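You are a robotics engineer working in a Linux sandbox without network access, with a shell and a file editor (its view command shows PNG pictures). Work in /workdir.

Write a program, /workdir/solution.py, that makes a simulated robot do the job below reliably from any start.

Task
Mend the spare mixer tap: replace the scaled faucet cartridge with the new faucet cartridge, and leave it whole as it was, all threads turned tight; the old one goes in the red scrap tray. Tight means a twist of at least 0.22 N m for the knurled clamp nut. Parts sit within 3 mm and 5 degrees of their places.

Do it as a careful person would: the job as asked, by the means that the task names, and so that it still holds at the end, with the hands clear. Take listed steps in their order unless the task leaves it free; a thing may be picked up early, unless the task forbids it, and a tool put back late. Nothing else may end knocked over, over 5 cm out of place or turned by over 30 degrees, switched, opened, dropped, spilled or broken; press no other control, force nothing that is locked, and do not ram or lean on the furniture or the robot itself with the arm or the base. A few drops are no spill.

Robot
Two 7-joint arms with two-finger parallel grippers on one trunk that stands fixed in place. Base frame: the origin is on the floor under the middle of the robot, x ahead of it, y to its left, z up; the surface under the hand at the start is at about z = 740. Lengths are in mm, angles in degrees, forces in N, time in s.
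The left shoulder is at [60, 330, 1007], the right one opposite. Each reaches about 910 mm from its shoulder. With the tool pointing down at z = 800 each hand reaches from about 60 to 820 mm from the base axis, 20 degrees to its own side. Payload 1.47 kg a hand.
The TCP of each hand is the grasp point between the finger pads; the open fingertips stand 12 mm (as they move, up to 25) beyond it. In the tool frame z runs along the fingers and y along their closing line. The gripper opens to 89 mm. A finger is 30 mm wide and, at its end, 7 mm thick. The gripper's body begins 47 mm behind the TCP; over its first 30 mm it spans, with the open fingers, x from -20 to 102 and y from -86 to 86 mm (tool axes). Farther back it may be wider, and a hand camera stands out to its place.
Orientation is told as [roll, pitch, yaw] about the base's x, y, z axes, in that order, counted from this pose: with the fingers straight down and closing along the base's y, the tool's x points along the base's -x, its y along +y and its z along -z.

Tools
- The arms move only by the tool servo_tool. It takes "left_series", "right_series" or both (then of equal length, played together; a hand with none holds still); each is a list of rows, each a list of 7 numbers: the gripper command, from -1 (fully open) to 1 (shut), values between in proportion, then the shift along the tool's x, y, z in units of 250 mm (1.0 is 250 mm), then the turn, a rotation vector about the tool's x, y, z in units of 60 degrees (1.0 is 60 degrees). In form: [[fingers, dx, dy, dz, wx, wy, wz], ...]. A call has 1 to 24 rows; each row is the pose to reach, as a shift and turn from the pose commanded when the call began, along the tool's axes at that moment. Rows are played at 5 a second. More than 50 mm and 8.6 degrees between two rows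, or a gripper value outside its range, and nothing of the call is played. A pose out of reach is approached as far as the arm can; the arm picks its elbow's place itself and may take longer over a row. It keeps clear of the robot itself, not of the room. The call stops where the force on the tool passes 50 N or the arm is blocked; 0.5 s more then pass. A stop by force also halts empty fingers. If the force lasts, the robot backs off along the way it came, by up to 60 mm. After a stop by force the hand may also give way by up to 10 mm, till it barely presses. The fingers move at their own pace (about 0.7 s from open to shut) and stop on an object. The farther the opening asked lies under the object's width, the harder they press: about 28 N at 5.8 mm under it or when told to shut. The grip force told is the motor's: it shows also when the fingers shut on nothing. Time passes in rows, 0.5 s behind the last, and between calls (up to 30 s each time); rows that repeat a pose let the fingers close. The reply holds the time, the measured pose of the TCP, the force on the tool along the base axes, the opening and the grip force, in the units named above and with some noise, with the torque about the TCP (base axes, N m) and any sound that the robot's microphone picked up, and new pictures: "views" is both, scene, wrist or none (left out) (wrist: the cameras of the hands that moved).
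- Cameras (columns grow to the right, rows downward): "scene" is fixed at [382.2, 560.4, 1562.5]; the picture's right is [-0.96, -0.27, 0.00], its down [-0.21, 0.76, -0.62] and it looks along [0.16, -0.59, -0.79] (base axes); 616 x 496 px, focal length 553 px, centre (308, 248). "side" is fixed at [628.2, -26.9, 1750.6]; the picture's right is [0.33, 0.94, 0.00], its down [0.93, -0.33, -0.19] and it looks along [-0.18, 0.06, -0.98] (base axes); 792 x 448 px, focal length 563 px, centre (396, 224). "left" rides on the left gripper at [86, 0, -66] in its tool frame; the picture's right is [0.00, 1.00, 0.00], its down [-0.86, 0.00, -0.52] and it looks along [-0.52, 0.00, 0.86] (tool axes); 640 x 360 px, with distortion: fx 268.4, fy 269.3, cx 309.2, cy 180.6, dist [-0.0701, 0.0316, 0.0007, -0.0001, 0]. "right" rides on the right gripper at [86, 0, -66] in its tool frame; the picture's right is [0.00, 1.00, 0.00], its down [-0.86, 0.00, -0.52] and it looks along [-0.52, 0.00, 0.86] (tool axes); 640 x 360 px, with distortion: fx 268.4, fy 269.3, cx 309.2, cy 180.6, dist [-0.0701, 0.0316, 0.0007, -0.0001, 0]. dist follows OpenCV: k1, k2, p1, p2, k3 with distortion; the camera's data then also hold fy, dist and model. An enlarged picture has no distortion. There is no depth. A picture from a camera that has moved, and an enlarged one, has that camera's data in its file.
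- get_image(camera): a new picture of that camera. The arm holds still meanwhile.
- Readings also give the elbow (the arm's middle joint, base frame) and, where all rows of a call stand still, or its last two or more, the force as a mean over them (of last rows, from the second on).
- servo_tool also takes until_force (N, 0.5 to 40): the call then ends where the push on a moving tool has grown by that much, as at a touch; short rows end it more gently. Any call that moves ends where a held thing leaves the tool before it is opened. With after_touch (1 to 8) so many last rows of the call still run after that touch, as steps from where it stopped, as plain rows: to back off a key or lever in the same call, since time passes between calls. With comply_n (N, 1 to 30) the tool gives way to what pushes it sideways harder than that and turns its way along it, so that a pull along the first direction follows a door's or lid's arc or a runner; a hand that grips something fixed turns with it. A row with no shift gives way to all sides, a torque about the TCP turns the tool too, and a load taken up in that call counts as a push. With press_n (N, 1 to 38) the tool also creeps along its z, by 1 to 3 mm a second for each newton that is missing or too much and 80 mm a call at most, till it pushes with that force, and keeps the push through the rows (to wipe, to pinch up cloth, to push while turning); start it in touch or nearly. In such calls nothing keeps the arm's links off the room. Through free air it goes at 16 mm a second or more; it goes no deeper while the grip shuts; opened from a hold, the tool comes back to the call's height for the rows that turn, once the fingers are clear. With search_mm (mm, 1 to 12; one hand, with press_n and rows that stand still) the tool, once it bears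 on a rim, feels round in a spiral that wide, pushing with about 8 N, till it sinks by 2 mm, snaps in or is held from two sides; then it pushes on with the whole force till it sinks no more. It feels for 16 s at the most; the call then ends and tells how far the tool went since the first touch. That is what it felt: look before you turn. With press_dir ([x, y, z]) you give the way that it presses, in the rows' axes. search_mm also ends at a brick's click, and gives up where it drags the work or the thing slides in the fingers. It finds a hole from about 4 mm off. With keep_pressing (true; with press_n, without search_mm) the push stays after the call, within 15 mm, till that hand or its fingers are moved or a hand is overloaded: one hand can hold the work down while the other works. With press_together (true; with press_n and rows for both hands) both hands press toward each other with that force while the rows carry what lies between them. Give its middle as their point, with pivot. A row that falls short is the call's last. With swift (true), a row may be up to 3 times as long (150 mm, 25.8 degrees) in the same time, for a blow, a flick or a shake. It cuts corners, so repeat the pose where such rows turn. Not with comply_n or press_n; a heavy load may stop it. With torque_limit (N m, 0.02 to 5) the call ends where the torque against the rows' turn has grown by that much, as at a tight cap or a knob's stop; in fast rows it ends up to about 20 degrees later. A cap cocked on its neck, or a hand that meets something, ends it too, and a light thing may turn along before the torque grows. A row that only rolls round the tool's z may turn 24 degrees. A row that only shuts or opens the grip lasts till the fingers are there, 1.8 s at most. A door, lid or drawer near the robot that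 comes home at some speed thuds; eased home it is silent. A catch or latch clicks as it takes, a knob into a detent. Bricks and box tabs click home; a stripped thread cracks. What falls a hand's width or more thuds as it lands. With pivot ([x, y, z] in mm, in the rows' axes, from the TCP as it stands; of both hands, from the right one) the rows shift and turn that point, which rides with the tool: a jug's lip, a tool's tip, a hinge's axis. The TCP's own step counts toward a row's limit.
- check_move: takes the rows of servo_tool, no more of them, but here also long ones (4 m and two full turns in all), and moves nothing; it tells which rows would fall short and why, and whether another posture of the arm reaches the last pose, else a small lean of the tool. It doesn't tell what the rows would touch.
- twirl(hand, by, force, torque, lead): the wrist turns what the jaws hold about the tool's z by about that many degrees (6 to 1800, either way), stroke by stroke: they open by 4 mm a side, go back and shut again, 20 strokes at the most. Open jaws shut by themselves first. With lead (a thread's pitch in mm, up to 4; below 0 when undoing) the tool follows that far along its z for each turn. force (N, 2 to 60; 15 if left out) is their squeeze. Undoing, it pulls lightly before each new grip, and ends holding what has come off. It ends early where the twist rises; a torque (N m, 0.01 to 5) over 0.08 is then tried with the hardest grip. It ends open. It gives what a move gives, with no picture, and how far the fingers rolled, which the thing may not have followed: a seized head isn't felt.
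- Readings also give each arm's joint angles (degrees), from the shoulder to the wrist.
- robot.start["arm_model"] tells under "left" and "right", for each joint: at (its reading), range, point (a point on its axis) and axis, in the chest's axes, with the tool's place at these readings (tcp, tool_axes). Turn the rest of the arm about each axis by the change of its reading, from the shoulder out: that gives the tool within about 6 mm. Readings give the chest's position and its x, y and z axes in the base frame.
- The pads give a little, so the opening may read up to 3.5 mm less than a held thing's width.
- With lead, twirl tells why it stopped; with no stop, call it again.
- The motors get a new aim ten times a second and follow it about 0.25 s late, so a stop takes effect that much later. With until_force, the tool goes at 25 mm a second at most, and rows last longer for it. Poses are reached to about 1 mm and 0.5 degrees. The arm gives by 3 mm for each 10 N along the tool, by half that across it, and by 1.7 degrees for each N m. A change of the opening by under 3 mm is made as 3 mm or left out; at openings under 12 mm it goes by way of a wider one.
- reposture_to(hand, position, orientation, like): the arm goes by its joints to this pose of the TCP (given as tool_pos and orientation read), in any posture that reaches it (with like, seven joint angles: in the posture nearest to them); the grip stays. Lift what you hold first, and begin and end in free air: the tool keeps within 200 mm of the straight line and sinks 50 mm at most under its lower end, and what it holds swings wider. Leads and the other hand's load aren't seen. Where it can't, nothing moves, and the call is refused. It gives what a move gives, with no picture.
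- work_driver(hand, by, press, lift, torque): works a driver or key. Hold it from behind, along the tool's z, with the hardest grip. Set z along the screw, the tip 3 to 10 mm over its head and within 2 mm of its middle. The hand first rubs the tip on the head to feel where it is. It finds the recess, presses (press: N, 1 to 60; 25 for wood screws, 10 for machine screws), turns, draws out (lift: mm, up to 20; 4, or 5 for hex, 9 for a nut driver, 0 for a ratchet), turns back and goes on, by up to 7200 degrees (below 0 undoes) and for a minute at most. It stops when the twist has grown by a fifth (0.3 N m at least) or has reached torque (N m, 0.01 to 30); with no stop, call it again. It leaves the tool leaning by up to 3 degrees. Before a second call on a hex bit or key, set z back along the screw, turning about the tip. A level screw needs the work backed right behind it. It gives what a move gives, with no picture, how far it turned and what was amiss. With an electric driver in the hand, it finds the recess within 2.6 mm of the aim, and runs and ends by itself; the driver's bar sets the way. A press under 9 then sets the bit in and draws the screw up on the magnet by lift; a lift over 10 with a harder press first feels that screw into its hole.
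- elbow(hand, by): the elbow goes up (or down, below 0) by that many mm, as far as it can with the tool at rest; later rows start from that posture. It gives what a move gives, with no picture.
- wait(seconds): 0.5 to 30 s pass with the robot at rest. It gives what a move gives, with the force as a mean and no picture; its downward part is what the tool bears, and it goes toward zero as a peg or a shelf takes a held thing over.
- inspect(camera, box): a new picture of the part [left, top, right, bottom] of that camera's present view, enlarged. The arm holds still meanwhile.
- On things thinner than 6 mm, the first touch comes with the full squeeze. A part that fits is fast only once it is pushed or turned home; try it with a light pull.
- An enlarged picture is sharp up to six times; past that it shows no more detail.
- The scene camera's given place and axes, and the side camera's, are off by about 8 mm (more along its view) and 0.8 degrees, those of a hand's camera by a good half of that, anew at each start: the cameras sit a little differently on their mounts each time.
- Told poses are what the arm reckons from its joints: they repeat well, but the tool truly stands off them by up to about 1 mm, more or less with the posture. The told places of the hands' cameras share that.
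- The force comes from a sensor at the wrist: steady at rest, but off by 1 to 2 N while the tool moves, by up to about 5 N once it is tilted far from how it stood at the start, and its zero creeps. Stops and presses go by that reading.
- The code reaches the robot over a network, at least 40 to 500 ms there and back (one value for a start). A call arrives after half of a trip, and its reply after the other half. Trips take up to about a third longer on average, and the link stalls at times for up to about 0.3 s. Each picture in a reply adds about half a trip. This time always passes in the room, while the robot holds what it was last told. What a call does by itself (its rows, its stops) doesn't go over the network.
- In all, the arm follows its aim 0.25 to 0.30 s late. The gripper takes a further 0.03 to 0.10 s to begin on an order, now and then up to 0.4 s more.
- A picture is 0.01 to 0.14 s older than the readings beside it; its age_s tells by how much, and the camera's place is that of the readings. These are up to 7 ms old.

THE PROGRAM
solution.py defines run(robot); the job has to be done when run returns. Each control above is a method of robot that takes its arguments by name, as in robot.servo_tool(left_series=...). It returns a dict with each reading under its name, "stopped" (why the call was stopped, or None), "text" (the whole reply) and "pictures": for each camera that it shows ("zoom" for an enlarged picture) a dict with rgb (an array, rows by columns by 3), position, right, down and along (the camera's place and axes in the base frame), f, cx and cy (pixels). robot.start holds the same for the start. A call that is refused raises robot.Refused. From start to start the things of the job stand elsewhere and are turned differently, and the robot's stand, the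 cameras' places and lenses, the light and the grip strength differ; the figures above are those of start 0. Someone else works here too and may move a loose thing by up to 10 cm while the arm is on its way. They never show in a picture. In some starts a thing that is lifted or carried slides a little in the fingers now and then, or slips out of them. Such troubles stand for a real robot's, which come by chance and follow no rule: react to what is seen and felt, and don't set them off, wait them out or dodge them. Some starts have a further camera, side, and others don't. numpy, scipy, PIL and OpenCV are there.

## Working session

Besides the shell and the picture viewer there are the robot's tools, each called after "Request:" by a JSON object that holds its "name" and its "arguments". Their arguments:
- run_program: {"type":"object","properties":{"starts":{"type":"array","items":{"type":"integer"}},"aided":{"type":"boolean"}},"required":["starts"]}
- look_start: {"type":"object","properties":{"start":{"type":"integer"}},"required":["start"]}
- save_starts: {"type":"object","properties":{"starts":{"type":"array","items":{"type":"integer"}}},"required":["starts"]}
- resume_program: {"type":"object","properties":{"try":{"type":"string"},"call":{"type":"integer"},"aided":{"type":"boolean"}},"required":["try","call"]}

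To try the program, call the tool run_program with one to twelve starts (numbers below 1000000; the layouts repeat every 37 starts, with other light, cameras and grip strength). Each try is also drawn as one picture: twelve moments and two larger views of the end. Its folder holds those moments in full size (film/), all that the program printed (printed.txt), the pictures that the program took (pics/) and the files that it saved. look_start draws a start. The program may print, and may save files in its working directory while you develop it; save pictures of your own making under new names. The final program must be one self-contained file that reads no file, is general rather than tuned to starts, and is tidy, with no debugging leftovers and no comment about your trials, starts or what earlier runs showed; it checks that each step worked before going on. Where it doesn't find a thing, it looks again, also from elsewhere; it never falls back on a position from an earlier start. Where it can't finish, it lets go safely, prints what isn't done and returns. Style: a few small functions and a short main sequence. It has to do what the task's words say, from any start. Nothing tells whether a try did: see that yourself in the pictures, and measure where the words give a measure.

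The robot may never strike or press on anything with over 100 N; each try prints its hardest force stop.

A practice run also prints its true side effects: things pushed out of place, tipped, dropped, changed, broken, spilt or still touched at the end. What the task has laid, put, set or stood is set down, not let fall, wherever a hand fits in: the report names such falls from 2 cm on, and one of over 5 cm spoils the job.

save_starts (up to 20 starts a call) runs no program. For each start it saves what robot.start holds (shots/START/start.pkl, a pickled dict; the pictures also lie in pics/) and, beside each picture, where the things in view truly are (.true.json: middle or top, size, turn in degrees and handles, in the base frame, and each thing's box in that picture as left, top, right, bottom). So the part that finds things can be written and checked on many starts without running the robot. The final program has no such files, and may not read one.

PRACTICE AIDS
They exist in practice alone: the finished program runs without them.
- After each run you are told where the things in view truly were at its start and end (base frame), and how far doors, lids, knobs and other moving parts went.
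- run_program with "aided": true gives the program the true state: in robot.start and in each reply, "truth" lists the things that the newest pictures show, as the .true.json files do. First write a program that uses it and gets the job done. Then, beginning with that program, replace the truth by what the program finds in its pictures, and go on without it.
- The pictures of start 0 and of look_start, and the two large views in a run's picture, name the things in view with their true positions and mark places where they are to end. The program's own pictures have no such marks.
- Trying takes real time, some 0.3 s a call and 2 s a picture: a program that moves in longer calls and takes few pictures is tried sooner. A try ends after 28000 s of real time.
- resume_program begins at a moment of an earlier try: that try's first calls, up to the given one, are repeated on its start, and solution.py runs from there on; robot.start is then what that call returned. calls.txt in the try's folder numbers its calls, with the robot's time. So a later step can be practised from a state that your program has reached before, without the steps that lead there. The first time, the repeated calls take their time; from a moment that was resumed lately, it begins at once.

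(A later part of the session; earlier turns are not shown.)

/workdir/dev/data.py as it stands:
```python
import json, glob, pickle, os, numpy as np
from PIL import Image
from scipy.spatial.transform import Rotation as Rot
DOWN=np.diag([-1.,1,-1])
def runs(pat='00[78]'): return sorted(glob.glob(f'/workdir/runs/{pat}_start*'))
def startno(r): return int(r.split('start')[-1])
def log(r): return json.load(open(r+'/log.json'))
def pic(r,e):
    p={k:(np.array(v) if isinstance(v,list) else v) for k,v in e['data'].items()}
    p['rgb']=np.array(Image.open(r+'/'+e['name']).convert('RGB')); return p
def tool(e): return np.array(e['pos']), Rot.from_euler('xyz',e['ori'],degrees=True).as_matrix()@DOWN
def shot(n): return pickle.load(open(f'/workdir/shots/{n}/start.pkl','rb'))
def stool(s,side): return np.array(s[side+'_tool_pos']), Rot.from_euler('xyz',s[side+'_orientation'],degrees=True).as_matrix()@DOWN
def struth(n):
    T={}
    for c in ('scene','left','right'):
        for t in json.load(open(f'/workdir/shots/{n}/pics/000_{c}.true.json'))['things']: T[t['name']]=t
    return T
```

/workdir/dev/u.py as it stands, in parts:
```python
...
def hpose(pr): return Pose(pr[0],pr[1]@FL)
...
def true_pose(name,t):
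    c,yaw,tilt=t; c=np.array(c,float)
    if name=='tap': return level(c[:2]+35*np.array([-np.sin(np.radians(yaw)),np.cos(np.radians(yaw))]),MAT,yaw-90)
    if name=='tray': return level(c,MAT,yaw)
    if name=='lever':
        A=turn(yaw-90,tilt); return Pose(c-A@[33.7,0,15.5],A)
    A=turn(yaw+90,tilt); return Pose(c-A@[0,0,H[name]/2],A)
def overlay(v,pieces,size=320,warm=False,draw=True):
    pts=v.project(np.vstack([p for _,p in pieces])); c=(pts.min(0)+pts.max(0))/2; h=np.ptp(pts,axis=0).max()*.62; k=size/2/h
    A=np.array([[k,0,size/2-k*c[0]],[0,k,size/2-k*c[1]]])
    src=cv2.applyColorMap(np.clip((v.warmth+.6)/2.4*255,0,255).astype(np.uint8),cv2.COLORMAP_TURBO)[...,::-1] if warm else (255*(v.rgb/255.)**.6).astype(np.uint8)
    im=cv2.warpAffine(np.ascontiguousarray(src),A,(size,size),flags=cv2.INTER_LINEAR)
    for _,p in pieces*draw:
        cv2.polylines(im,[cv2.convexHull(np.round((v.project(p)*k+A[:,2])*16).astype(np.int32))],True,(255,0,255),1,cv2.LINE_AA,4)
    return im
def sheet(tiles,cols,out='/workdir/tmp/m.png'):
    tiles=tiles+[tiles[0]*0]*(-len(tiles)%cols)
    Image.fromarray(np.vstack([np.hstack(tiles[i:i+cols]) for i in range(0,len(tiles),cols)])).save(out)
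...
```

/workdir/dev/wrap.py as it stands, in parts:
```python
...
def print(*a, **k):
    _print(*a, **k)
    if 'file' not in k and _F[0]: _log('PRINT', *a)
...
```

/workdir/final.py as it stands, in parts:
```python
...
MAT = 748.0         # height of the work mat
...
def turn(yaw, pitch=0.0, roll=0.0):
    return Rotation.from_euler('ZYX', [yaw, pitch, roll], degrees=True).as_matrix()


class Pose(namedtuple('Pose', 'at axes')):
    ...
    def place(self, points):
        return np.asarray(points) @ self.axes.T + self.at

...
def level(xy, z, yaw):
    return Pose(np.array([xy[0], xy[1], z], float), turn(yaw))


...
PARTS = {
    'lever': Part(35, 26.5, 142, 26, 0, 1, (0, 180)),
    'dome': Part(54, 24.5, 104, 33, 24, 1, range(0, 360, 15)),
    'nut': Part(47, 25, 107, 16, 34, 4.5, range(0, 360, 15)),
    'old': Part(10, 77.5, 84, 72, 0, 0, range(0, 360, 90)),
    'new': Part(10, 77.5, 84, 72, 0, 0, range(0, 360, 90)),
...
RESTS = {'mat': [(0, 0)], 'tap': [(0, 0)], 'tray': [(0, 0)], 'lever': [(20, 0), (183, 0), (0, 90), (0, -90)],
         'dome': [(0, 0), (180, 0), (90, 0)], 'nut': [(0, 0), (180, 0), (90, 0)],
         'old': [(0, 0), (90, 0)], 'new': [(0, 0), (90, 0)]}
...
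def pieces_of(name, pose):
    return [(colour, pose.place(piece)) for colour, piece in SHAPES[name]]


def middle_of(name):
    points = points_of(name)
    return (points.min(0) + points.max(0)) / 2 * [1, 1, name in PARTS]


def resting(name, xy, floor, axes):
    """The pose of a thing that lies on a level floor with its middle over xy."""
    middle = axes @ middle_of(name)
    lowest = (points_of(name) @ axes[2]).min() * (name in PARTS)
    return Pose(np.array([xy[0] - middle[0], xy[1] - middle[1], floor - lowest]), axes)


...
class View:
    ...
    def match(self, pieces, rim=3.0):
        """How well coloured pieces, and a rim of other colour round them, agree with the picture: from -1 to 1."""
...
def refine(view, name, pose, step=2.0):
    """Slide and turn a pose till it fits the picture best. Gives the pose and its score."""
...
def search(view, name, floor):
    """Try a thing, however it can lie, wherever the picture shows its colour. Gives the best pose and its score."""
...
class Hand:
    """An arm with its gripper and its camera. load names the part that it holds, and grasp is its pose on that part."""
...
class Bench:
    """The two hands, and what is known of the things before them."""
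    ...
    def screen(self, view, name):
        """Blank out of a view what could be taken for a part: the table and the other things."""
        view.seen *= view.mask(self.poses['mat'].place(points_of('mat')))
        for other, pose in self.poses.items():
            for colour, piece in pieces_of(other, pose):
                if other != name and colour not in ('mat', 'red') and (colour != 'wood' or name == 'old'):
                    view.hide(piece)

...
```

```bash
cd /workdir && cat > dev/tr.py <<'EOF'
import sys,re
run=sys.argv[1]; t0=float(sys.argv[2]) if len(sys.argv)>2 else 0; t1=float(sys.argv[3]) if len(sys.argv)>3 else 1e9; pat=sys.argv[4] if len(sys.argv)>4 else ''
for l in open(f'/workdir/runs/{run}/trace.txt'):
    m=re.match(r'\[([\d.]+)\]',l)
    if m and t0<=float(m[1])<=t1 and re.search(pat,l):
        if re.search(r'/view . p\d+.png \| *$',l): continue
        l=re.sub(r' J( -?\d+){7}','',l); l=re.sub(r' gf [\d.]+','',l); l=re.sub(r'O (\S+) (\S+) (\S+)',lambda m:'Y '+m[3] if abs(float(m[1]))<.7 and abs(float(m[2]))<.7 else m[0],l)
        l=re.sub(r'M \S+ \S+ (\S+)',lambda m:'Mz '+m[1] if abs(float(m[1]))>.07 else '',l); l=re.sub(r'(#\d+) (?:\w+/)*(\w+/\w+)',r'\1 \2',l)
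        l=re.sub(r'F (\S+) (\S+) (\S+) ',lambda m:m[0] if max(abs(float(v)) for v in m.groups())>2 else '',l)
        l=re.sub(r'seated \{.*\}','',l); l=l.replace(' up 0.00 0.00 1.00','').replace('.0 ',' ').replace('until_force','uf')
        l=re.sub(r'stopped in row (\d+) \(\w+ hand\): (the )?',r'STOP\1 ',l); l=re.sub(r'force on the tool changed.*','force',l); l=re.sub(r'; the commanded.*','',l)
        print(l.rstrip()[:230])
EOF
python dev/tr.py 010_start6 335 386; python dev/tr.py 010_start6 441 457; python dev/tr.py 010_start6 513 600
```

```text
[335.1] #147 travel/move l 3  P 508.7 166.3 908 Y 110  gap 36.1 |
[335.1]   > find_lug 505.2 166.5 748 yaw -71 up -0.00 0.00 1.00
[337.6] #149 travel/move l 3  P 504.7 166.6 870.6 Y 109  gap 36.1 |
[337.6]   > verify new p23 505.6 165.5 748 yaw -71.0
[342.0] #151 pick_up/feel l 12 uf=5 P 505.8 165.9 825.5 Y 109  gap 36.1 |
[342.0]   > verify new p24 506.3 164.8 748 yaw -71.0
[344.6] #153 shut/jaws l 1  P 505.8 165.9 825.5 Y 109  gap 9.9 |  new:507 164 784 y-162 t1
[346.1] #154 let_go/jaws l 1  P 505.9 165.8 825.7 Y 109  gap 36.1 |
[348.0] #155 grip/stroke l 4  P 506.2 166.2 825.9 Y 18.5  gap 36.1 |
[349.6] #156 shut/jaws l 1  P 506.2 165.5 826.1 Y 18.7  gap 9.9 |  new:507 165 784 y-161 t0
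[351.8] #157 rise/move l 6  P 506 166.8 969.7 Y 18.7  gap 9.9 |  new:507 166 928 y-161 t1
[354.5] #158 travel/move l 8  P 658.1 29.4 970.1 Y 3.5  gap 9.9 |  new:659 28 928 y-177 t0
[354.5]   > spot tap True p25 657.8 31.1 748 yaw 179.2 s0.95
[357.4] #160 travel/stroke l 4  P 658.5 29.4 970.4 Y 88.9  gap 9.9 |  new:660 30 928 y-91 t0
[360.4] #161 set_on/feel l 17 uf=4 P 658.2 29.7 940.6 Y 88.9  gap 9.9 |  new:660 30 898 y-91 t0 STOP10 force
[369.8] #162 set_on/press l 3 press_n=8 search_mm=6 P 656.4 30.1 910.5 O -1.5 0.5 89.8  gap 9.9 |  new:659 31 868 y-90 t2 the left tool went since the first touch: [-2.2, 0.8, 0.4] STOP3 it sank and bears again, or is held from tw
[371.3] #163 let_go/jaws l 1  P 656.4 30.2 910.5 O -1.5 0.5 89.8  gap 36.1 |  new:660 30 868 y-90 t0
[373.0] #164 rise/move l 3  P 656.2 30.7 970 Y 89.8  gap 36.1 |
[375.2] #165 travel/stroke l 4  P 656.6 30.7 970 Y 3.2  gap 36.1 |
[375.2]   > spot tap True p26 657.8 31.3 748 yaw 179.2 s0.95
[377.9] #167 feel_top/jaws l 1  P 656.5 30.8 969.8 Y 3.2  gap 0 |
[379.4] #168 travel/move l 2  P 658.6 29.2 969.7 Y -0.7  gap 0 |
[382.8] #169 feel_top/feel l 12 uf=4 P 658.1 30.1 928.3 Y -0.7 F -1 -0.4 3.6  gap 0 |
[382.8] PRINT fit new: it is not on the tap
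[384.4] #170 travel/move l 3  P 657.9 30.1 968.1 Y 3.4  gap 0 |
[384.4]   > spot new False p27
[441.7] #196 travel/move r 7  P 459.7 -399.9 970.5 Y -40  gap 36.1 |
[441.7]   > spot new False p37
[441.7] PRINT fit new: cannot see the new
[445.2] #198 park/move r 7  P 300.4 -420.4 1019.8 Y -44.8  gap 36.1 |
[447.9] #199 travel/unfold l 0  P 560.6 77.8 1049.3 Y 3.6  gap 0 |
[450.1] #200 travel/move l 6  P 658.1 30.9 970.7 Y 3  gap 0 |
[450.1]   > spot tap True p38 656.4 31.7 748 yaw 179.8 s0.95
[452.5] #202 travel/move l 2  P 658.5 29.5 969.7 Y -0.1  gap 0 |
[455.9] #203 feel_top/feel l 12 uf=4 P 658.3 29.6 928.4 Y -0.1 F -1.4 0.2 2.6  gap 0 |
[455.9] PRINT fit new: it is not on the tap
[513.2] #230 travel/move r 7  P 460.9 -399.6 970.1 Y -39.9  gap 36.1 |
[513.2]   > spot new False p49
[513.2] PRINT fit new: cannot see the new
[516.7] #232 park/move r 7  P 300 -420.4 1019.6 Y -44.8  gap 36.1 |
[520.0] #233 travel/unfold l 0  P 560.3 79.5 1050.6 Y 3.4  gap 0 |
[523.1] #234 travel/move l 6  P 658.7 28.5 969.3 Y 3.4  gap 0 |
[523.1]   > spot tap True p50 657.3 30.7 748 yaw 179.5 s0.95
[525.5] #236 travel/move l 2  P 658.2 30.1 970.5 Y -0.5  gap 0 |
[529.5] #237 feel_top/feel l 12 uf=4 P 658.2 30 928.2 Y -0.5  gap 0 |  STOP12 force
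[529.5]   > feel_top new -0.3  axis 658.3 29.8 748 yaw 179.5
[530.7] #238 lay_aside/take_off l 1  P 658.1 30.1 932.9 Y -0.5  gap 0 |
[532.2] #239 let_go/jaws l 1  P 658 30.2 932.7 Y -0.5  gap 36.1 |
[534.5] #240 take_off/feel l 6 uf=5 P 658.5 29.7 908.9 Y -0.5  gap 36.1 |
[536.1] #241 shut/jaws l 1  P 658.5 29.7 908.6 Y -0.5  gap 9.9 |
[537.6] #242 let_go/jaws l 1  P 658.5 29.7 908.6 Y -0.5  gap 36.1 |
[539.5] #243 grip/stroke l 4  P 658.3 30.3 908.8 Y 89.6  gap 36.1 |
[541.2] #244 shut/jaws l 1  P 658 30 908.5 Y 89.3  gap 9.9 |  new:659 30 868 y-90 t0
[544.4] #245 take_off/feel l 11 uf=25 P 658.3 29.6 948.8 Y 89.3  gap 9.9 |  new:660 30 909 y-90 t0
[546.4] #246 rise/move l 2  P 658.4 29.6 970.4 Y 89.3  gap 9.9 |  new:660 30 930 y-90 t1
[548.2] #247 travel/stroke l 4  P 657.9 29.6 969.6 Y 3.5  gap 9.9 |  new:659 28 929 y-176 t0
[551.8] #248 travel/move l 12  P 510.3 345.8 971.2 Y 31.9  gap 9.9 |  new:511 345 931 y-148 t0
[553.6] #249 travel/move l 4  P 509.4 346 895.2 Y 31.9  gap 9.9 |  new:511 345 855 y-148 t1
[558.5] #250 put_down/feel l 20 uf=4 P 509.7 345.6 824.8 Y 31.9  gap 9.9 |  new:510 345 784 y-148 t0 STOP20 force
[560.2] #251 let_go/jaws l 1  P 509.7 345.6 824.7 Y 31.9  gap 36.1 |  new:511 345 784 y-148 t0
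[562.7] #252 travel/move l 6  P 509 345.6 969.8 Y 32.4  gap 36.1 |
[562.7]   > spot new True p51 509.5 347 748 yaw -58 s0.73
[562.7]   > spot new True p52 509.7 347.1 748 yaw -58 s0.74
[566.1] #255 travel/move l 3  P 510.1 347.3 907.8 Y 31.9  gap 36.1 |
[568.6] #257 rise/move l 3  P 509.9 347.3 970.9 Y 31.9  gap 36.1 |
[570.6] #258 travel/stroke l 5  P 509.9 347.3 970.6 Y 132.4  gap 36.1 |
[572.2] #259 travel/move l 3  P 509.3 346.9 907.6 Y 132.2  gap 36.1 |
[572.2]   > find_lug 507.4 345.1 748 yaw -57.8 up -0.00 0.00 1.00
[574.8] #261 travel/move l 3  P 507.4 345.2 870.6 Y 121.9  gap 36.1 |
[574.8]   > verify new p55 507.9 344.9 748 yaw -57.8
[579.2] #263 pick_up/feel l 12 uf=5 P 508.5 345.1 825.8 Y 121.9  gap 36.1 |
[579.2]   > verify new p56 508.3 344.6 748 yaw -57.8
[581.7] #265 shut/jaws l 1  P 508.5 345.1 825.6 Y 121.9  gap 9.9 |  new:509 344 784 y-148 t0
[583.1] #266 let_go/jaws l 1  P 508.5 345.1 825.6 Y 121.9  gap 36.1 |
[584.9] #267 grip/stroke l 4  P 508.6 345 825.7 Y -147.9  gap 36.1 |
[586.6] #268 shut/jaws l 1  P 508.6 345.1 825.8 Y -148.1  gap 9.9 |
[588.8] #269 rise/move l 6  P 508 344.6 969.9 Y -148.1  gap 9.9 |  new:509 344 928 y-148 t0
[593.5] #270 travel/unfold l 0  P 560.8 78.6 1050 Y 3.6  gap 9.9 |  new:561 80 1008 y4 t0
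[595.9] #271 travel/move l 6  P 657.6 30.1 969.8 Y 3.1  gap 9.9 |  new:657 32 928 y3 t0
[595.9]   > spot tap True p57 657.9 31.1 748 yaw 179.5 s0.94
```

```bash
cd /workdir && python dev/tr.py 010_start7 300 375; echo ...;  python dev/tr.py 010_start7 700 765
```

```text
[300.3] #164 travel/move r 6  P 640.6 -359.2 818.2 Y -32.7  gap 72.8 |
[300.3]   > verify nut p23 640.2 -357.8 748 yaw -122.6
[303.8] #166 pick_up/feel r 12 uf=5 P 640.4 -357.5 772.8 Y -32.7  gap 72.8 |
[303.8]   > verify nut p24 639.4 -356.6 748 yaw -122.6
[305.3] #168 pick_up/move r 2  P 639.7 -356.7 773.2 Y -32.6  gap 72.8 |
[307.1] #169 shut/jaws r 1  P 639.8 -357 773.3 Y -32.7  gap 47.9 |
[309.4] #170 rise/move r 8  P 639.6 -356.5 970.6 Y -32.6  gap 47.6 |  nut:641 -358 953 y-3 t0
[311.8] #171 travel/move r 9  P 607.9 -119.2 967.9 Y -8.8  gap 47.6 |  nut:609 -120 951 y20 t0
[311.8]   > spot tap True p25 609.3 -120.2 748 yaw -179.8 s0.97
[313.3] #173 travel/move r 2  P 608.9 -119.7 970.8 Y -8.9  gap 47.6 |  nut:610 -120 953 y20 t0
[318.4] #174 set_on/feel r 24 uf=4 P 607.7 -119.4 889.3 Y -8.8  gap 47.6 |  nut:609 -120 872 y20 t0 STOP22 force
[335.9] #175 set_on/press r 3 press_n=8 search_mm=6 P 606.8 -119.1 884.1 O 0 -1.4 -9.6 F -1.5 -7.2 10.3  gap 47.2 |  nut:608 -120 868 y20 t0 the right tool went since the first touch: [-0.4, 0.1, -1.2]
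[335.9] PRINT fit nut: it does not go on
[337.8] #176 rise/move r 4  P 603.8 -113.7 962.1 O 0 1.2 -9.2  gap 47.2 |  new:609 -120 868 y-93 t0 nut:604 -114 945 y21 t4 tap:573 -119 807 y-90 t0
[338.9] #177 rise/move r 2  P 607.1 -119.2 970.3 Y -9.7  gap 47.2 |  nut:608 -120 953 y20 t6
[341.1] #178 travel/move r 8  P 621.2 -318.1 969.9 Y -28.5  gap 47.2 |  nut:622 -319 953 y2 t6
[342.8] #179 travel/move r 5  P 619.7 -318.7 842.9 Y -29  gap 47.2 |  nut:620 -319 826 y1 t5
[347.2] #180 put_down/feel r 20 uf=4 P 620.1 -318.3 775.3 Y -29  gap 47.2 |  nut:620 -319 758 y1 t5 STOP19 force
[348.2] #181 let_go/jaws r 1  P 620.1 -318.2 775.3 Y -29  gap 72.8 |  nut:621 -319 756 y1 t0
[350.5] #182 travel/move r 8  P 620.2 -318.3 970 Y -29  gap 72.8 |
[350.5]   > spot nut True p26 621.5 -320.1 748 yaw -118.8 s0.64
[350.5]   > spot nut True p27 621.5 -320.1 748 yaw -118.8 s0.63
[353.1] #185 travel/move r 6  P 621.4 -320.5 818 Y -28.5  gap 72.8 |
[353.1]   > verify nut p28 621.5 -318.6 748 yaw -118.8
[356.6] #187 pick_up/feel r 12 uf=5 P 621.6 -318.2 773.2 Y -28.4  gap 72.8 |
[356.6]   > verify nut p29 620.7 -318.1 748 yaw -118.8
[358.6] #189 shut/jaws r 1  P 621.4 -318.5 773.5 Y -28.5  gap 47.2 |
[360.8] #190 rise/move r 8  P 621.8 -318.3 969.5 Y -28.5  gap 47.2 |  nut:622 -319 952 y1 t0
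[363.1] #191 travel/move r 8  P 608.5 -119.8 970.2 Y -9.2  gap 47.2 |  nut:609 -120 953 y20 t0
[363.1]   > spot tap True p30 609 -120 748 yaw -179.8 s0.97
[368.8] #193 set_on/feel r 24 uf=4 P 608.3 -118.8 885.5 Y -9.2  gap 47.2 |  nut:608 -119 868 y20 t0 STOP23 force
[369.9] #194 let_go/jaws r 1  P 607.6 -119.9 885.5 Y -9.2  gap 72.8 |
[371.3] #195 travel/move r 4  P 608.5 -119.8 969.8 Y -8.7  gap 72.8 |
[371.3]   > spot tap True p31 609.4 -120.1 748 yaw -179.8 s0.97
[373.0] #197 feel_top/jaws r 1  P 608.6 -119.8 969.5 Y -8.7  gap 33.9 |
[374.3] #198 travel/move r 3  P 608.7 -119.9 970.7 Y -0.1  gap 33.9 |
...
[700.5] #380 travel/move r 4  P 609.6 -119.2 970.9 Y -9.3  gap 80.1 |
[700.5]   > spot tap True p65 609.6 -120.1 748 yaw -179.8 s0.97
[702.1] #382 feel_top/jaws r 1  P 609.6 -119.3 970.6 Y -9.3  gap 24.5 |
[703.4] #383 travel/move r 3  P 608.6 -119.1 969.5 Y 0.3  gap 24.5 |
[707.4] #384 feel_top/feel r 16 uf=4 P 610 -118.7 912.5 Y 0.2  gap 24.5 |  STOP16 force
[707.4]   > feel_top dome 2.4  axis 609.1 -119.2 748 yaw -179.8
[710.6] #385 press_home/press r 10 press_n=26 P 612.2 -117.3 911.5 O -0.1 -0.8 0.4 F -5.3 -2.5 26.8  gap 19.9 |  dome:609 -119 869 y-21 t0 heard: snap
[711.7] #386 fit/press_home r 2  P 612.4 -117.6 911.4 Y 0.4 F -0.4 0.1 15  gap 20.6 |
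[713.5] #387 travel/move r 3  P 606.3 -120.3 957.6 Y -8.9  gap 23.4 |
[714.6] #388 travel/move r 2  P 609.2 -119.2 970.4 Y -8.9  gap 23.4 |
[714.6]   > spot tap True p66 609.9 -120.2 748 yaw -179.8 s0.97
[716.2] #390 travel/move r 3  P 609 -119.1 970 Y 0.1  gap 23.4 |
[720.3] #391 feel_top/feel r 16 uf=4 P 609.7 -119.3 911.5 Y 0.1  gap 23.4 |  STOP16 force
[720.3]   > feel_top dome 1.4  axis 609.1 -119.2 748 yaw -179.8
[721.6] #392 rise/move r 3  P 609 -119.9 969.9 Y 0.1  gap 23.4 |
[724.7] #393 travel/move r 12  P 625.6 -461.8 970.9 Y -43  gap 23.4 |
[724.7]   > spot lever True p67 625.6 -461.6 754 yaw 138 up -0.34 0.00 0.94 s0.65
[728.4] #395 travel/move r 6  P 618.3 -454.8 823.9 O -0.3 -20 -42.1  gap 60.9 |
[728.4]   > verify lever p68 626.7 -461.8 754 yaw 137.7 up -0.34 0.00 0.94
[731.8] #397 pick_up/feel r 12 uf=5 P 620.4 -456 779 O -0.3 -20 -42.1  gap 60.9 |
[731.8]   > verify lever p69 627.7 -461.8 754 yaw 137.7 up -0.34 0.00 0.94
[733.8] #399 shut/jaws r 1  P 620.3 -456.1 778.7 O -0.3 -20 -42.1  gap 34.6 |
[735.9] #400 rise/move r 7  P 619.7 -456.1 970.1 Y -42.3  gap 34.6 |  lever:594 -433 960 y-132 t2
[738.9] #401 travel/move r 12  P 607.4 -119.4 969.7 Y -8.6  gap 34.6 |  lever:573 -115 959 y-98 t2
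[738.9]   > spot tap True p70 560 7 748 yaw -77.5 s0.74
[742.4] #403 travel/move r 6  P 560.4 7.7 970.4 Y 3.7  gap 34.6 |  lever:526 5 960 y-86 t2
[742.4]   > spot tap True p71 611.9 -181.4 748 yaw -178.8 s0.81
[746.7] #405 travel/move r 8  P 612.4 -182.2 970.3 Y 1.3  gap 34.6 |  lever:578 -184 960 y-88 t2
[750.4] #406 set_on/feel r 15 uf=4 P 611.9 -181.2 911 Y 1.3  gap 34.6 |  lever:577 -183 901 y-88 t2
[751.7] #407 let_go/jaws r 1  P 611.9 -181.2 911.2 Y 1.3  gap 60.9 |  lever:582 -185 787 y-80 t29 heard: thud
[753.4] #408 travel/move r 5  P 612.3 -181 969.9 Y -15  gap 60.9 |
[753.4]   > spot tap True p72 591.3 -148.8 748 yaw -130.5 s0.83
[755.0] #410 travel/move r 3  P 590.6 -148.8 970.6 Y -11.2  gap 60.9 |
[755.0]   > spot tap True p73 609.8 -120.3 748 yaw 180 s0.90
[758.5] #412 feel_top/jaws r 1  P 590.9 -149.1 970.5 Y -11.2  gap 0 |
[759.9] #413 travel/move r 4  P 609.8 -120.1 969.6 Y 0.2  gap 0 |
[762.2] #414 feel_top/feel r 8 uf=4 P 609.9 -120.4 938.4 Y 0.2  gap 0 |
[762.2] PRINT fit lever: it is not on the tap
[763.5] #415 travel/move r 3  P 609.2 -120.5 969.6 Y -9.2  gap 0 |
[763.5]   > spot lever True p74 534.2 -84.6 794.7 yaw 103.5 up 0.05 -0.00 -1.00 s0.70
```

```bash
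cd /workdir && python dev/tr.py 010_start13 415 470; echo ...;  python dev/tr.py 010_start18 255 345; echo ...; python dev/tr.py 010_start18 525 575
```

```text
[418.5] #221 feel_top/feel r 20 uf=4 P 707.7 -119.6 896.4 Y -0.1  gap 34.5 |  STOP20 force
[418.5]   > feel_top nut 0.6  axis 708.2 -119.9 748 yaw 179.5
[420.0] #222 rise/move r 4  P 708.2 -120.4 969.6 Y -0.1  gap 34.5 |
[422.9] #223 travel/move r 11  P 716.1 -408.8 969.8 Y -37.1  gap 34.5 |
[422.9]   > spot dome True p29 717.6 -408.6 748 yaw 0 s0.58
[426.0] #225 travel/move r 6  P 717.5 -409 817.6 Y -30.2  gap 80.1 |  dome:734 -338 765 y-34 t0
[426.0] #226 verify/view r p030.png |  dome:735 -335 764 y-34 t0
[426.0] PRINT fit dome: it is not where it was
[428.3] #227 travel/move r 6  P 717.8 -408.3 969.7 Y -36.7  gap 80.1 |
[428.3]   > spot dome True p31 738.5 -339 748 yaw 0 s0.55
[431.2] #229 travel/move r 4  P 738.8 -339 970.2 Y -30.7  gap 80.1 |
[431.2]   > spot dome True p32 736.4 -338.5 748 yaw 0 s0.60
[434.6] #231 travel/move r 6  P 736 -339 817.4 Y -30.2  gap 80.1 |
[434.6]   > verify dome p33 738.2 -338.2 748 yaw 0.0
[436.1] #233 pick_up/move r 2  P 738.5 -338.5 817.8 Y -29.6  gap 80.1 |
[439.2] #234 pick_up/feel r 12 uf=5 P 738.2 -337.9 772.4 Y -29.6  gap 80.1 |
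[439.2]   > verify dome p34 735.1 -336.8 748 yaw 0.0
[440.7] #236 pick_up/move r 2  P 735.3 -336.8 772.7 Y -30.1  gap 80.1 |
[442.5] #237 shut/jaws r 1  P 735.4 -336.7 772.8 Y -30.1  gap 54.9 |  dome:735 -335 765 y-34 t0
[444.8] #238 rise/move r 8  P 734.9 -337.9 969.5 Y -30.2  gap 54.9 |  dome:735 -337 961 y-34 t1
[447.1] #239 travel/move r 8  P 708.1 -119.2 970.5 Y -11.9  gap 54.9 |  dome:707 -118 962 y-15 t0
[447.1]   > spot tap True p35 709.8 -122.3 748 yaw 179.5 s0.95
[453.2] #241 set_on/feel r 24 uf=4 P 708.9 -120.3 878 Y -11.9  gap 54.9 |  dome:708 -119 870 y-15 t0 STOP24 force
[454.5] #242 let_go/jaws r 1  P 708.1 -119.9 878.1 Y -11.9  gap 80.1 |
[456.0] #243 travel/move r 4  P 709 -120 969.9 Y -12  gap 80.1 |
[456.0]   > spot tap True p36 709.5 -121.8 748 yaw 179.5 s0.95
[457.8] #245 feel_top/jaws r 1  P 708.9 -119.9 970 Y -12  gap 24 |
[459.3] #246 travel/move r 4  P 707.6 -120 969.5 Y -0.4  gap 24 |
[463.4] #247 feel_top/feel r 16 uf=4 P 708.8 -120.2 911.8 Y -0.4  gap 24 |  dome:708 -120 870 y-15 t0 STOP16 force
[463.4]   > feel_top dome 1.7  axis 708.2 -119.9 748 yaw 179.5
[466.6] #248 press_home/press r 10 press_n=26 P 710.3 -119.9 910.4 O -0.1 -0.7 -1 F -9.7 -4.1 27  gap 22.5 |  dome:708 -120 869 y-15 t0 old:719 168 788 y-117 t0 heard: snap
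[467.7] #249 fit/press_home r 2  P 710.2 -120.1 910.4 O 0 -0.7 -0.9 F -3 -1.9 17.2  gap 21.9 |
[469.2] #250 travel/move r 4  P 707.5 -120.2 951.5 Y -11  gap 24.3 |  STOP3 held thing left the tool
[469.2] PRINT fit dome: the hand met something
...
[256.5] #129 put_down/feel l 21 uf=4 P 668.6 121 829 Y 11.3  gap 9.9 |  old:670 121 788 y-79 t0 STOP21 force
[257.7] #130 let_go/jaws l 1  P 668.6 121 828.9 Y 11.3  gap 36.1 |  old:670 120 788 y-79 t0
[259.7] #131 travel/move l 6  P 667.9 122.4 970 Y 10.9  gap 36.1 |
[259.7]   > spot old True p16 667.9 121.2 752 yaw 11.1 s0.89
[264.2] #133 park/move l 16  P 299.4 418.9 1020 Y 45.1  gap 36.1 |
[266.5] #134 travel/unfold r 0  P 620.2 -334.8 1049.3 Y -30.7  gap 36.1 |
[268.5] #135 travel/move r 6  P 730 -338.2 970.3 Y -30.7  gap 36.1 |
[268.5]   > spot new True p17 730.4 -337.2 748 yaw 0 s0.56
[270.4] #137 travel/move r 3  P 730.5 -337.3 907.7 Y -30.7  gap 36.1 |
[272.4] #139 rise/move r 3  P 730.8 -337.4 970.6 Y -30.7  gap 36.1 |
[275.1] #140 travel/stroke r 5  P 730.3 -338 971.3 Y -130.4  gap 36.1 |
[276.5] #141 travel/move r 3  P 730.5 -336.7 908.2 Y -130.5  gap 36.1 |
[279.3] #143 rise/move r 3  P 730.6 -336.5 969.8 Y -130.5  gap 36.1 |
[281.2] #144 travel/stroke r 5  P 731.1 -336.6 969.4 Y 129.2  gap 36.1 |
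[282.6] #145 travel/move r 3  P 730.4 -336.9 907.4 Y 129.3  gap 36.1 |
[282.6]   > find_lug 731.8 -336.2 748 yaw -91.6 up -0.00 0.00 1.00
[284.5] #147 rise/move r 3  P 730.2 -336.6 970.2 Y 129.3  gap 36.1 |
[287.1] #148 travel/move r 9  P 732 -336.6 969.7 Y 88.4  gap 36.1 |
[288.9] #149 travel/move r 5  P 731.7 -335.9 871.2 Y 88.4  gap 36.1 |
[288.9]   > verify new p21 731.3 -336.7 748 yaw -91.6
[292.7] #151 pick_up/feel r 12 uf=5 P 731.7 -336.6 825.4 Y 88.4  gap 36.1 |
[292.7]   > verify new p22 731.2 -337 748 yaw -91.6
[294.6] #153 shut/jaws r 1  P 731.6 -336.7 825.6 Y 88.4  gap 9.9 |  new:730 -337 784 y179 t1
[296.3] #154 rise/move r 6  P 730.7 -337.9 969.7 Y 88.3  gap 0 |  new:726 -336 784 y171 t0 STOP6 held thing left the tool
[296.3] PRINT fit new: the fingers are empty
[299.4] #155 travel/stroke r 11  P 730.8 -338 970 Y -30.5  gap 0 |
[299.4]   > spot new True p23 729.1 -336.2 748 yaw 0 s0.57
[301.7] #157 travel/move r 3  P 729.3 -336.2 907.3 Y -30.6  gap 0 |
[303.6] #159 rise/move r 3  P 728.6 -336.2 970.2 Y -30.6  gap 0 |
[305.6] #160 travel/stroke r 5  P 729.5 -335.8 969.9 Y -130.8  gap 0 |
[307.0] #161 travel/move r 3  P 728.7 -336.7 908.2 Y -130.2  gap 0 |
[309.0] #163 rise/move r 3  P 728.6 -336.3 969.8 Y -130.2  gap 0 |
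[310.9] #164 travel/stroke r 5  P 728.7 -336.5 970 Y 129.1  gap 0 |
[312.3] #165 travel/move r 3  P 729 -336.5 907.8 Y 129.7  gap 0 |
[312.3]   > find_lug 730.1 -335.3 748 yaw -99.5 up -0.00 0.00 1.00
[314.2] #167 rise/move r 3  P 729.4 -335.9 970.3 Y 129.7  gap 36.1 |
[315.6] #168 travel/stroke r 3  P 729.5 -336.4 970.2 Y 80.4  gap 36.1 |
[317.4] #169 travel/move r 5  P 729.3 -335.4 870.5 Y 80.6  gap 36.1 |
[317.4]   > verify new p27 729.9 -336.4 748 yaw -99.5
[321.2] #171 pick_up/feel r 12 uf=5 P 729.5 -336.6 825.4 Y 80.6  gap 36.1 |
[321.2]   > verify new p28 729.8 -335.7 748 yaw -99.5
[323.1] #173 shut/jaws r 1  P 729.7 -336.5 825.8 Y 80.6  gap 9.9 |  new:728 -336 784 y171 t1
[325.1] #174 rise/move r 6  P 730.2 -336.1 969.8 Y 80.6  gap 9.9 |  new:728 -336 928 y171 t1
[328.2] #175 travel/stroke r 11  P 730.5 -336.4 970 Y -30.8  gap 9.9 |  new:728 -334 928 y59 t0
[330.4] #176 travel/move r 7  P 658.6 -168.7 969.6 Y -14.8  gap 9.9 |  new:656 -167 928 y75 t0
[330.4] #177 look/view r p029.png |  new:656 -168 928 y75 t0
[330.4]   > spot tap True p29 659.9 -170.1 748 yaw -179.8 s0.97
[333.4] #178 travel/stroke r 8  P 658.8 -169.4 969.5 Y -179.7  gap 9.9 |  new:659 -169 928 y-90 t0
[337.8] #179 set_on/feel r 17 uf=4 P 659.6 -170 909.5 Y -179.5  gap 9.9 |  new:660 -169 868 y-89 t0 STOP17 force
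[339.0] #180 let_go/jaws r 1  P 659.5 -170 909.5 Y -179.5  gap 36.1 |
[340.4] #181 rise/move r 3  P 659.4 -169.8 970.6 Y -179.5  gap 36.1 |
[342.6] #182 travel/stroke r 7  P 659.1 -169.2 969.9 Y -15  gap 36.1 |
[342.6]   > spot tap True p30 659.7 -169.9 748 yaw -179.8 s0.96
[344.6] #184 feel_top/jaws r 1  P 659.1 -169.3 970.1 Y -15.3  gap 0 |
...
[526.5] #275 shut/jaws r 1  P 659.1 -170.4 878.3 Y 0.3  gap 55.9 |
[527.6] #276 grip/shut r 2  P 659.1 -170.4 878.3 Y 0.3  gap 55.9 |
[528.9] #277 let_go/jaws r 1  P 659.1 -169.7 878.2 Y 0.3  gap 80.2 |
[530.5] #278 grip/stroke r 4  P 659.3 -169.5 877.9 Y -89.8  gap 80.2 |
[532.7] #279 shut/jaws r 1  P 659.9 -169.6 878.7 Y -89.6 F 2.2 2.5 1.1  gap 55.9 |
[533.9] #280 grip/shut r 2  P 659.9 -169.6 878.7 Y -89.6 F 2.2 2.2 1.5  gap 55.9 |
[535.1] #281 grip/shut r 2  P 659.9 -169.6 878.7 Y -89.6 F 2 2.4 1.6  gap 55.9 |
[536.3] #282 grip/shut r 2  P 659.8 -169.6 878.7 Y -89.6 F 2.1 2.1 1.6  gap 55.9 |
[539.1] #283 take_off/feel r 10 uf=25 P 660.4 -170.2 918.5 Y -89.7  gap 55.9 |  dome:659 -170 908 y76 t0 heard: pop
[540.9] #284 rise/move r 3  P 660.2 -169.5 970.1 Y -89.7  gap 55.9 |  dome:659 -170 960 y76 t0
[542.6] #285 travel/stroke r 4  P 660.9 -169.5 969.8 Y -15.1  gap 55.9 |  dome:660 -169 960 y150 t0
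[544.8] #286 travel/move r 8  P 670.5 -369.1 969.6 Y -33.4  gap 16.7 |  dome:672 -362 764 y163 t0 heard: thud STOP8 held thing left the tool
[544.8] PRINT fit dome: the fingers are empty
[544.8]   > spot dome True p43 673.5 -363.5 748 yaw 0 s0.60
[547.7] #288 travel/move r 6  P 673.1 -363.2 817.8 Y -30.2  gap 80.2 |
[547.7]   > verify dome p44 675.5 -364.2 748 yaw 0.0
[549.4] #290 pick_up/move r 2  P 676.5 -364.4 817.7 Y -29.7  gap 80.2 |
[552.6] #291 pick_up/feel r 12 uf=5 P 675.3 -363.7 771.9 Y -29.8  gap 80.2 |
[552.6]   > verify dome p45 675.2 -364.4 748 yaw 0.0
[555.0] #293 shut/jaws r 1  P 674.9 -365.1 772 Y -29.8  gap 55.9 |  dome:671 -362 765 y163 t0
[557.4] #294 rise/move r 8  P 674.3 -364.1 970.5 Y -29.8  gap 55.9 |  dome:672 -362 963 y163 t0
[559.8] #295 travel/move r 8  P 660.3 -169.4 969.4 Y -14.9  gap 55.9 |  dome:657 -168 962 y178 t0
[559.8]   > spot tap True p46 660 -169.5 748 yaw -179.8 s0.94
[561.5] #297 travel/move r 2  P 657 -168.8 969.9 Y -12  gap 55.9 |  dome:653 -167 963 y-180 t0
[566.3] #298 set_on/feel r 24 uf=4 P 657.3 -169.2 895.3 Y -12  gap 55.9 |  dome:654 -168 888 y-180 t1 STOP20 force
```

```bash
cd /workdir && cat dev/u.py; cat montage.py; ls runs/008_start1 | tail -12; python - <<'EOF'
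import pickle
s=pickle.load(open('shots/0/start.pkl','rb'))
print(s['arm_model']['right'])
EOF
```

```text
import sys; sys.path.insert(0,'/workdir')
from final import *
from data import *
import time
FL=np.diag([1.,-1,-1])
def hpose(pr): return Pose(pr[0],pr[1]@FL)
H=dict(lever=31,dome=33,nut=16,old=72,new=72)
def true_pose(name,t):
    c,yaw,tilt=t; c=np.array(c,float)
    if name=='tap': return level(c[:2]+35*np.array([-np.sin(np.radians(yaw)),np.cos(np.radians(yaw))]),MAT,yaw-90)
    if name=='tray': return level(c,MAT,yaw)
    if name=='lever':
        A=turn(yaw-90,tilt); return Pose(c-A@[33.7,0,15.5],A)
    A=turn(yaw+90,tilt); return Pose(c-A@[0,0,H[name]/2],A)
def overlay(v,pieces,size=320,warm=False,draw=True):
    pts=v.project(np.vstack([p for _,p in pieces])); c=(pts.min(0)+pts.max(0))/2; h=np.ptp(pts,axis=0).max()*.62; k=size/2/h
    A=np.array([[k,0,size/2-k*c[0]],[0,k,size/2-k*c[1]]])
    src=cv2.applyColorMap(np.clip((v.warmth+.6)/2.4*255,0,255).astype(np.uint8),cv2.COLORMAP_TURBO)[...,::-1] if warm else (255*(v.rgb/255.)**.6).astype(np.uint8)
    im=cv2.warpAffine(np.ascontiguousarray(src),A,(size,size),flags=cv2.INTER_LINEAR)
    for _,p in pieces*draw:
        cv2.polylines(im,[cv2.convexHull(np.round((v.project(p)*k+A[:,2])*16).astype(np.int32))],True,(255,0,255),1,cv2.LINE_AA,4)
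    return im
def sheet(tiles,cols,out='/workdir/tmp/m.png'):
    tiles=tiles+[tiles[0]*0]*(-len(tiles)%cols)
    Image.fromarray(np.vstack([np.hstack(tiles[i:i+cols]) for i in range(0,len(tiles),cols)])).save(out)
OFF={1:(-1.3,.2),10:(-1,.6),11:(-1,-1.1),12:(-.7,-.3),14:(0,.3),18:(2.1,-.2),2:(.4,-.5),4:(1.8,.2),6:(-1.8,.1),7:(1.1,1.1),8:(-.2,-.8),9:(-1,-.7)}
import sys
from PIL import Image, ImageDraw
def montage(files, out, cols=3, w=None, label=True):
    ims=[Image.open(f).convert('RGB') for f in files]
    if w: ims=[i.resize((w,int(i.height*w/i.width)),Image.LANCZOS) for i in ims]
    W=max(i.width for i in ims); H=max(i.height for i in ims)
    rows=(len(ims)+cols-1)//cols
    M=Image.new('RGB',(W*cols,H*rows))
    d=ImageDraw.Draw(M)
    for k,i in enumerate(ims):
        M.paste(i,((k%cols)*W,(k//cols)*H))
        if label: d.text(((k%cols)*W+3,(k//cols)*H+3),files[k][-40:],fill=(255,255,0))
    M.save(out)
if __name__=='__main__':
    out=sys.argv[1]; cols=int(sys.argv[2]); w=int(sys.argv[3])
    montage(sys.argv[4:],out,cols,w or None)
p060_dome_in_z.png
p061_lever_mat.png
p062_lever_mat_z.png
p063_lever_near.png
p064_lever_at.png
p065_lever_held.png
p066_lever_held_z.png
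p067_lever_mat.png
p068_lever_mat_z.png
pics
printed.txt
solution.py
{'at': [61.44, -22.73, -21.92, 107.09, -8.27, 94.05, -139.44], 'range': [[-175.0, 175.0], [-116.0, 118.0], [-175.0, 175.0], [-3.0, 181.0], [-175.0, 175.0], [-95.0, 178.0], [-175.0, 175.0]], 'point': [[60.0, -330.0, 0.0], [60.0, -330.0, 0.0], [5.9, -429.4, 270.2], [44.6, -399.4, 289.1], [307.5, -189.7, 390.1], [307.5, -189.7, 390.1], [365.3, -140.2, 293.1]], 'axis': [[0.0, 0.0, 1.0], [-0.8783, 0.4781, 0.0], [-0.1847, -0.3394, 0.9223], [-0.6503, 0.7459, 0.1442], [0.7587, 0.6476, 0.0716], [-0.6493, 0.7606, 0.0007], [0.0003, 0.0012, -1.0]], 'slides': [False, False, False, False, False, False, False], 'tcp': [365.4, -140.0, 143.3], 'tool_axes': [[-1.0, 0.0013, -0.0003], [0.0013, 1.0, 0.0012], [0.0003, 0.0012, -1.0]]}
```

```bash
cd /workdir && cat dev/data.py | head -40; python montage.py tmp/m.png 3 520 runs/010_start0/p026.png runs/010_start0/p028.png runs/010_start0/p029.png runs/010_start1/p049.png runs/008_start1/p067_lever_mat.png runs/008_start1/p068_lever_mat_z.png runs/010_start7/p070.png runs/010_start7/p071.png runs/010_start7/p074.png
```

```text
import json, glob, pickle, os, numpy as np
from PIL import Image
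from scipy.spatial.transform import Rotation as Rot
DOWN=np.diag([-1.,1,-1])
def runs(pat='00[78]'): return sorted(glob.glob(f'/workdir/runs/{pat}_start*'))
def startno(r): return int(r.split('start')[-1])
def log(r): return json.load(open(r+'/log.json'))
def pic(r,e):
    p={k:(np.array(v) if isinstance(v,list) else v) for k,v in e['data'].items()}
    p['rgb']=np.array(Image.open(r+'/'+e['name']).convert('RGB')); return p
def tool(e): return np.array(e['pos']), Rot.from_euler('xyz',e['ori'],degrees=True).as_matrix()@DOWN
def shot(n): return pickle.load(open(f'/workdir/shots/{n}/start.pkl','rb'))
def stool(s,side): return np.array(s[side+'_tool_pos']), Rot.from_euler('xyz',s[side+'_orientation'],degrees=True).as_matrix()@DOWN
def struth(n):
    T={}
    for c in ('scene','left','right'):
        for t in json.load(open(f'/workdir/shots/{n}/pics/000_{c}.true.json'))['things']: T[t['name']]=t
    return T
```

View /workdir/tmp/m.png

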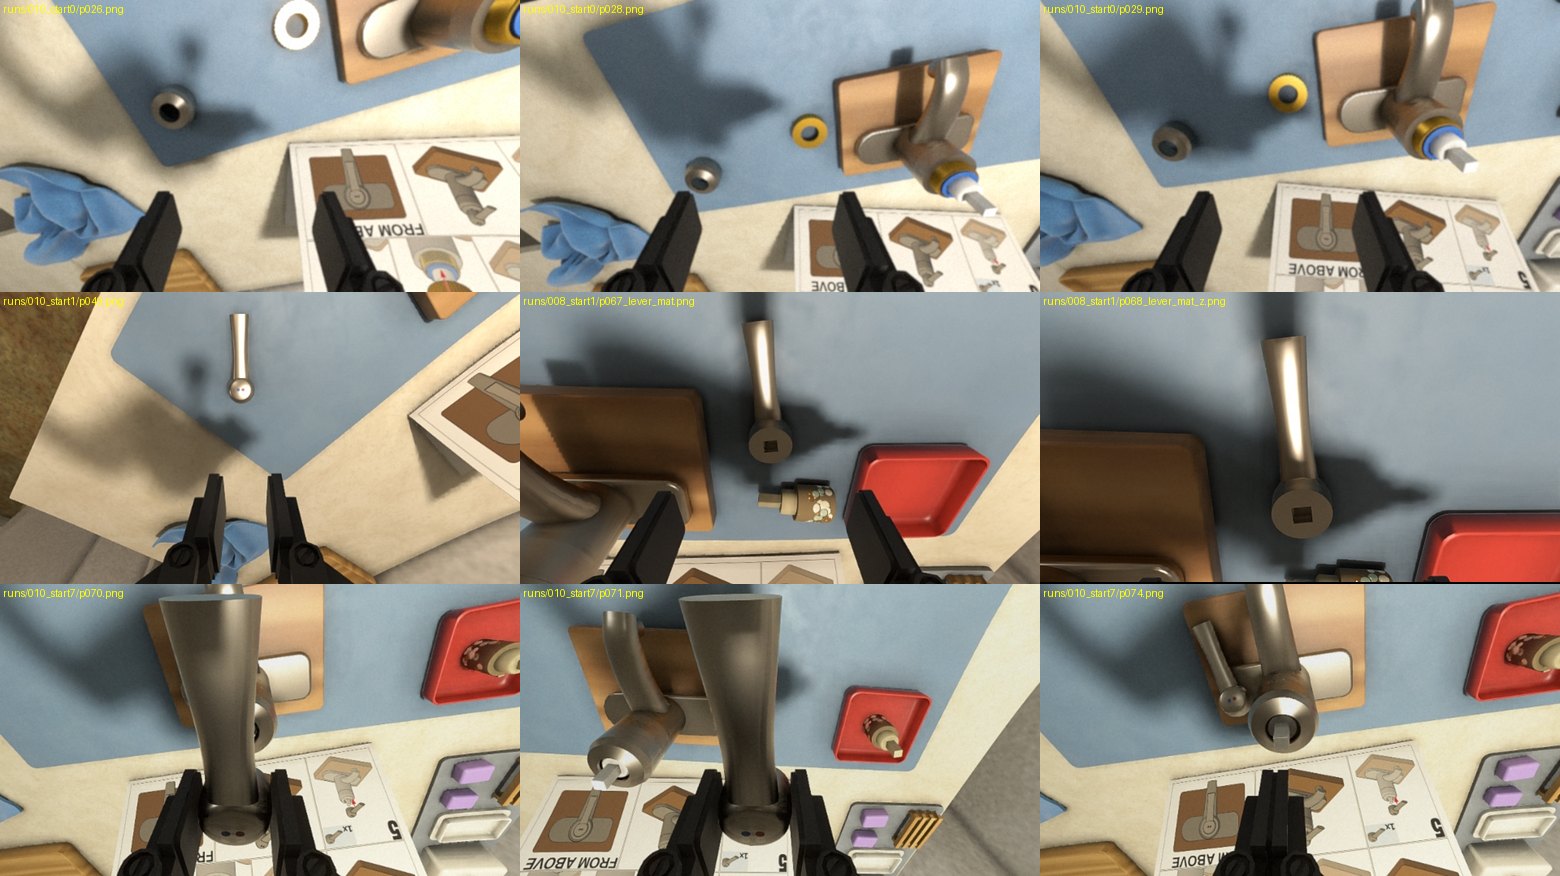

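```bash
cd /workdir && cat > dev/v.py <<'EOF'
"""helpers for runs >= 010"""
import sys; sys.path.insert(0,'/workdir'); sys.path.insert(0,'/workdir/dev')
from u import *
import final, functools
class R:
    def __init__(s,n): s.start=shot(n)
@functools.lru_cache(None)
def hand(n,side): return Hand(R(n),side)
def view(r,e,load=None):
    h=hand(startno(r),e['side']); h.pose=hpose(tool(e)); h.gap=e['gap']; h.load=None
    v=h.view({'pictures':{e['side']:pic(r,e)}}); return v
def poses(r,e):
    T=e['truth']; st=struth(startno(r)); d=np.array(st['faucet dome']['centre'][:2])
    P={'mat':level(d-[60,0],MAT,0),'tap':level(d,MAT,180),'tray':level(d+[10,290],MAT,0)}
    for k in PARTS:
        if k in T and T[k][0][2]<800: P[k]=true_pose(k,T[k])
    return P
def bench(r,e):
    b=Bench.__new__(Bench); b.poses=poses(r,e); b.dropped=set(PARTS); return b
def warm(v): return cv2.applyColorMap(np.clip((v.warmth+.6)/2.4*255,0,255).astype(np.uint8),cv2.COLORMAP_TURBO)[...,::-1]
EOF
cat > dev/v1.py <<'EOF'
from v import *
tiles=[]
for r,i,name in [('010_start0',26,'nut'),('010_start0',28,'nut'),('010_start0',29,'nut'),('010_start1',49,'lever'),('010_start7',67,'lever'),('010_start0',4,'dome')]:
    r='/workdir/runs/'+r; e=log(r)[i]; v=view(r,e); b=bench(r,e); b.screen(v,name); p=b.poses[name]
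    out=[]
    for rest in RESTS[name]:
        q,s=refine(v,name,resting(name,p.place(middle_of(name)),MAT,turn(p.yaw+180*(rest[0]>170),*rest))); out.append((rest,round(s,2),(q.at-p.at).round(1).tolist()))
    print(r[-11:],i,name,out,hand(startno(r),e['side']).tint)
    pc=pieces_of(name,p); tiles+=[overlay(v,pc,260,draw=False),overlay(v,pc,260,True)]
    v.rgb=(v.rgb*v.seen[...,None]).astype(np.uint8); tiles+=[overlay(v,pc,260,draw=False)]
sheet(tiles,6)
EOF
cd dev && python v1.py
```

```text
/010_start0 26 nut [((0, 0), -0.5, [9.1, -8.2, 0.0]), ((180, 0), -0.51, [10.4, -6.0, 16.0]), ((90, 0), 0.3, [-6.4, 5.4, 23.2])] (np.float32(-0.20588374), np.float32(-0.123268366))
/010_start0 28 nut [((0, 0), 0.55, [-2.5, 1.5, 0.0]), ((180, 0), 0.56, [4.2, 2.0, 16.0]), ((90, 0), 0.11, [-2.3, -5.5, 23.2])] (np.float32(-0.20588374), np.float32(-0.123268366))
/010_start0 29 nut [((0, 0), 0.36, [-1.2, 2.1, 0.0]), ((180, 0), 0.4, [3.6, 0.5, 16.0]), ((90, 0), 0.14, [-4.7, -5.8, 23.2])] (np.float32(-0.20588374), np.float32(-0.123268366))
/010_start1 49 lever [((20, 0), 0.56, [-1.7, -1.8, 0.7]), ((183, 0), 0.48, [-3.4, 0.1, 21.4]), ((0, 90), 0.39, [-9.0, -5.2, 12.2]), ((0, -90), 0.6, [4.4, 7.5, 12.2])] (np.float32(-0.10656023), np.float32(-0.07803726))
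/010_start7 67 lever [((20, 0), 0.65, [0.3, -0.0, 0.7]), ((183, 0), 0.57, [-2.3, 2.2, 21.4]), ((0, 90), 0.44, [-9.3, -6.2, 12.2]), ((0, -90), 0.56, [4.4, 10.8, 12.2])] (np.float32(-0.16317177), np.float32(-0.12349367))
/010_start0 4 dome [((0, 0), 0.58, [0.1, 0.1, 0.5]), ((180, 0), 0.44, [3.0, -0.4, 33.5]), ((90, 0), 0.28, [-5.4, -10.9, 27.5])] (np.float32(-0.20588374), np.float32(-0.123268366))
```

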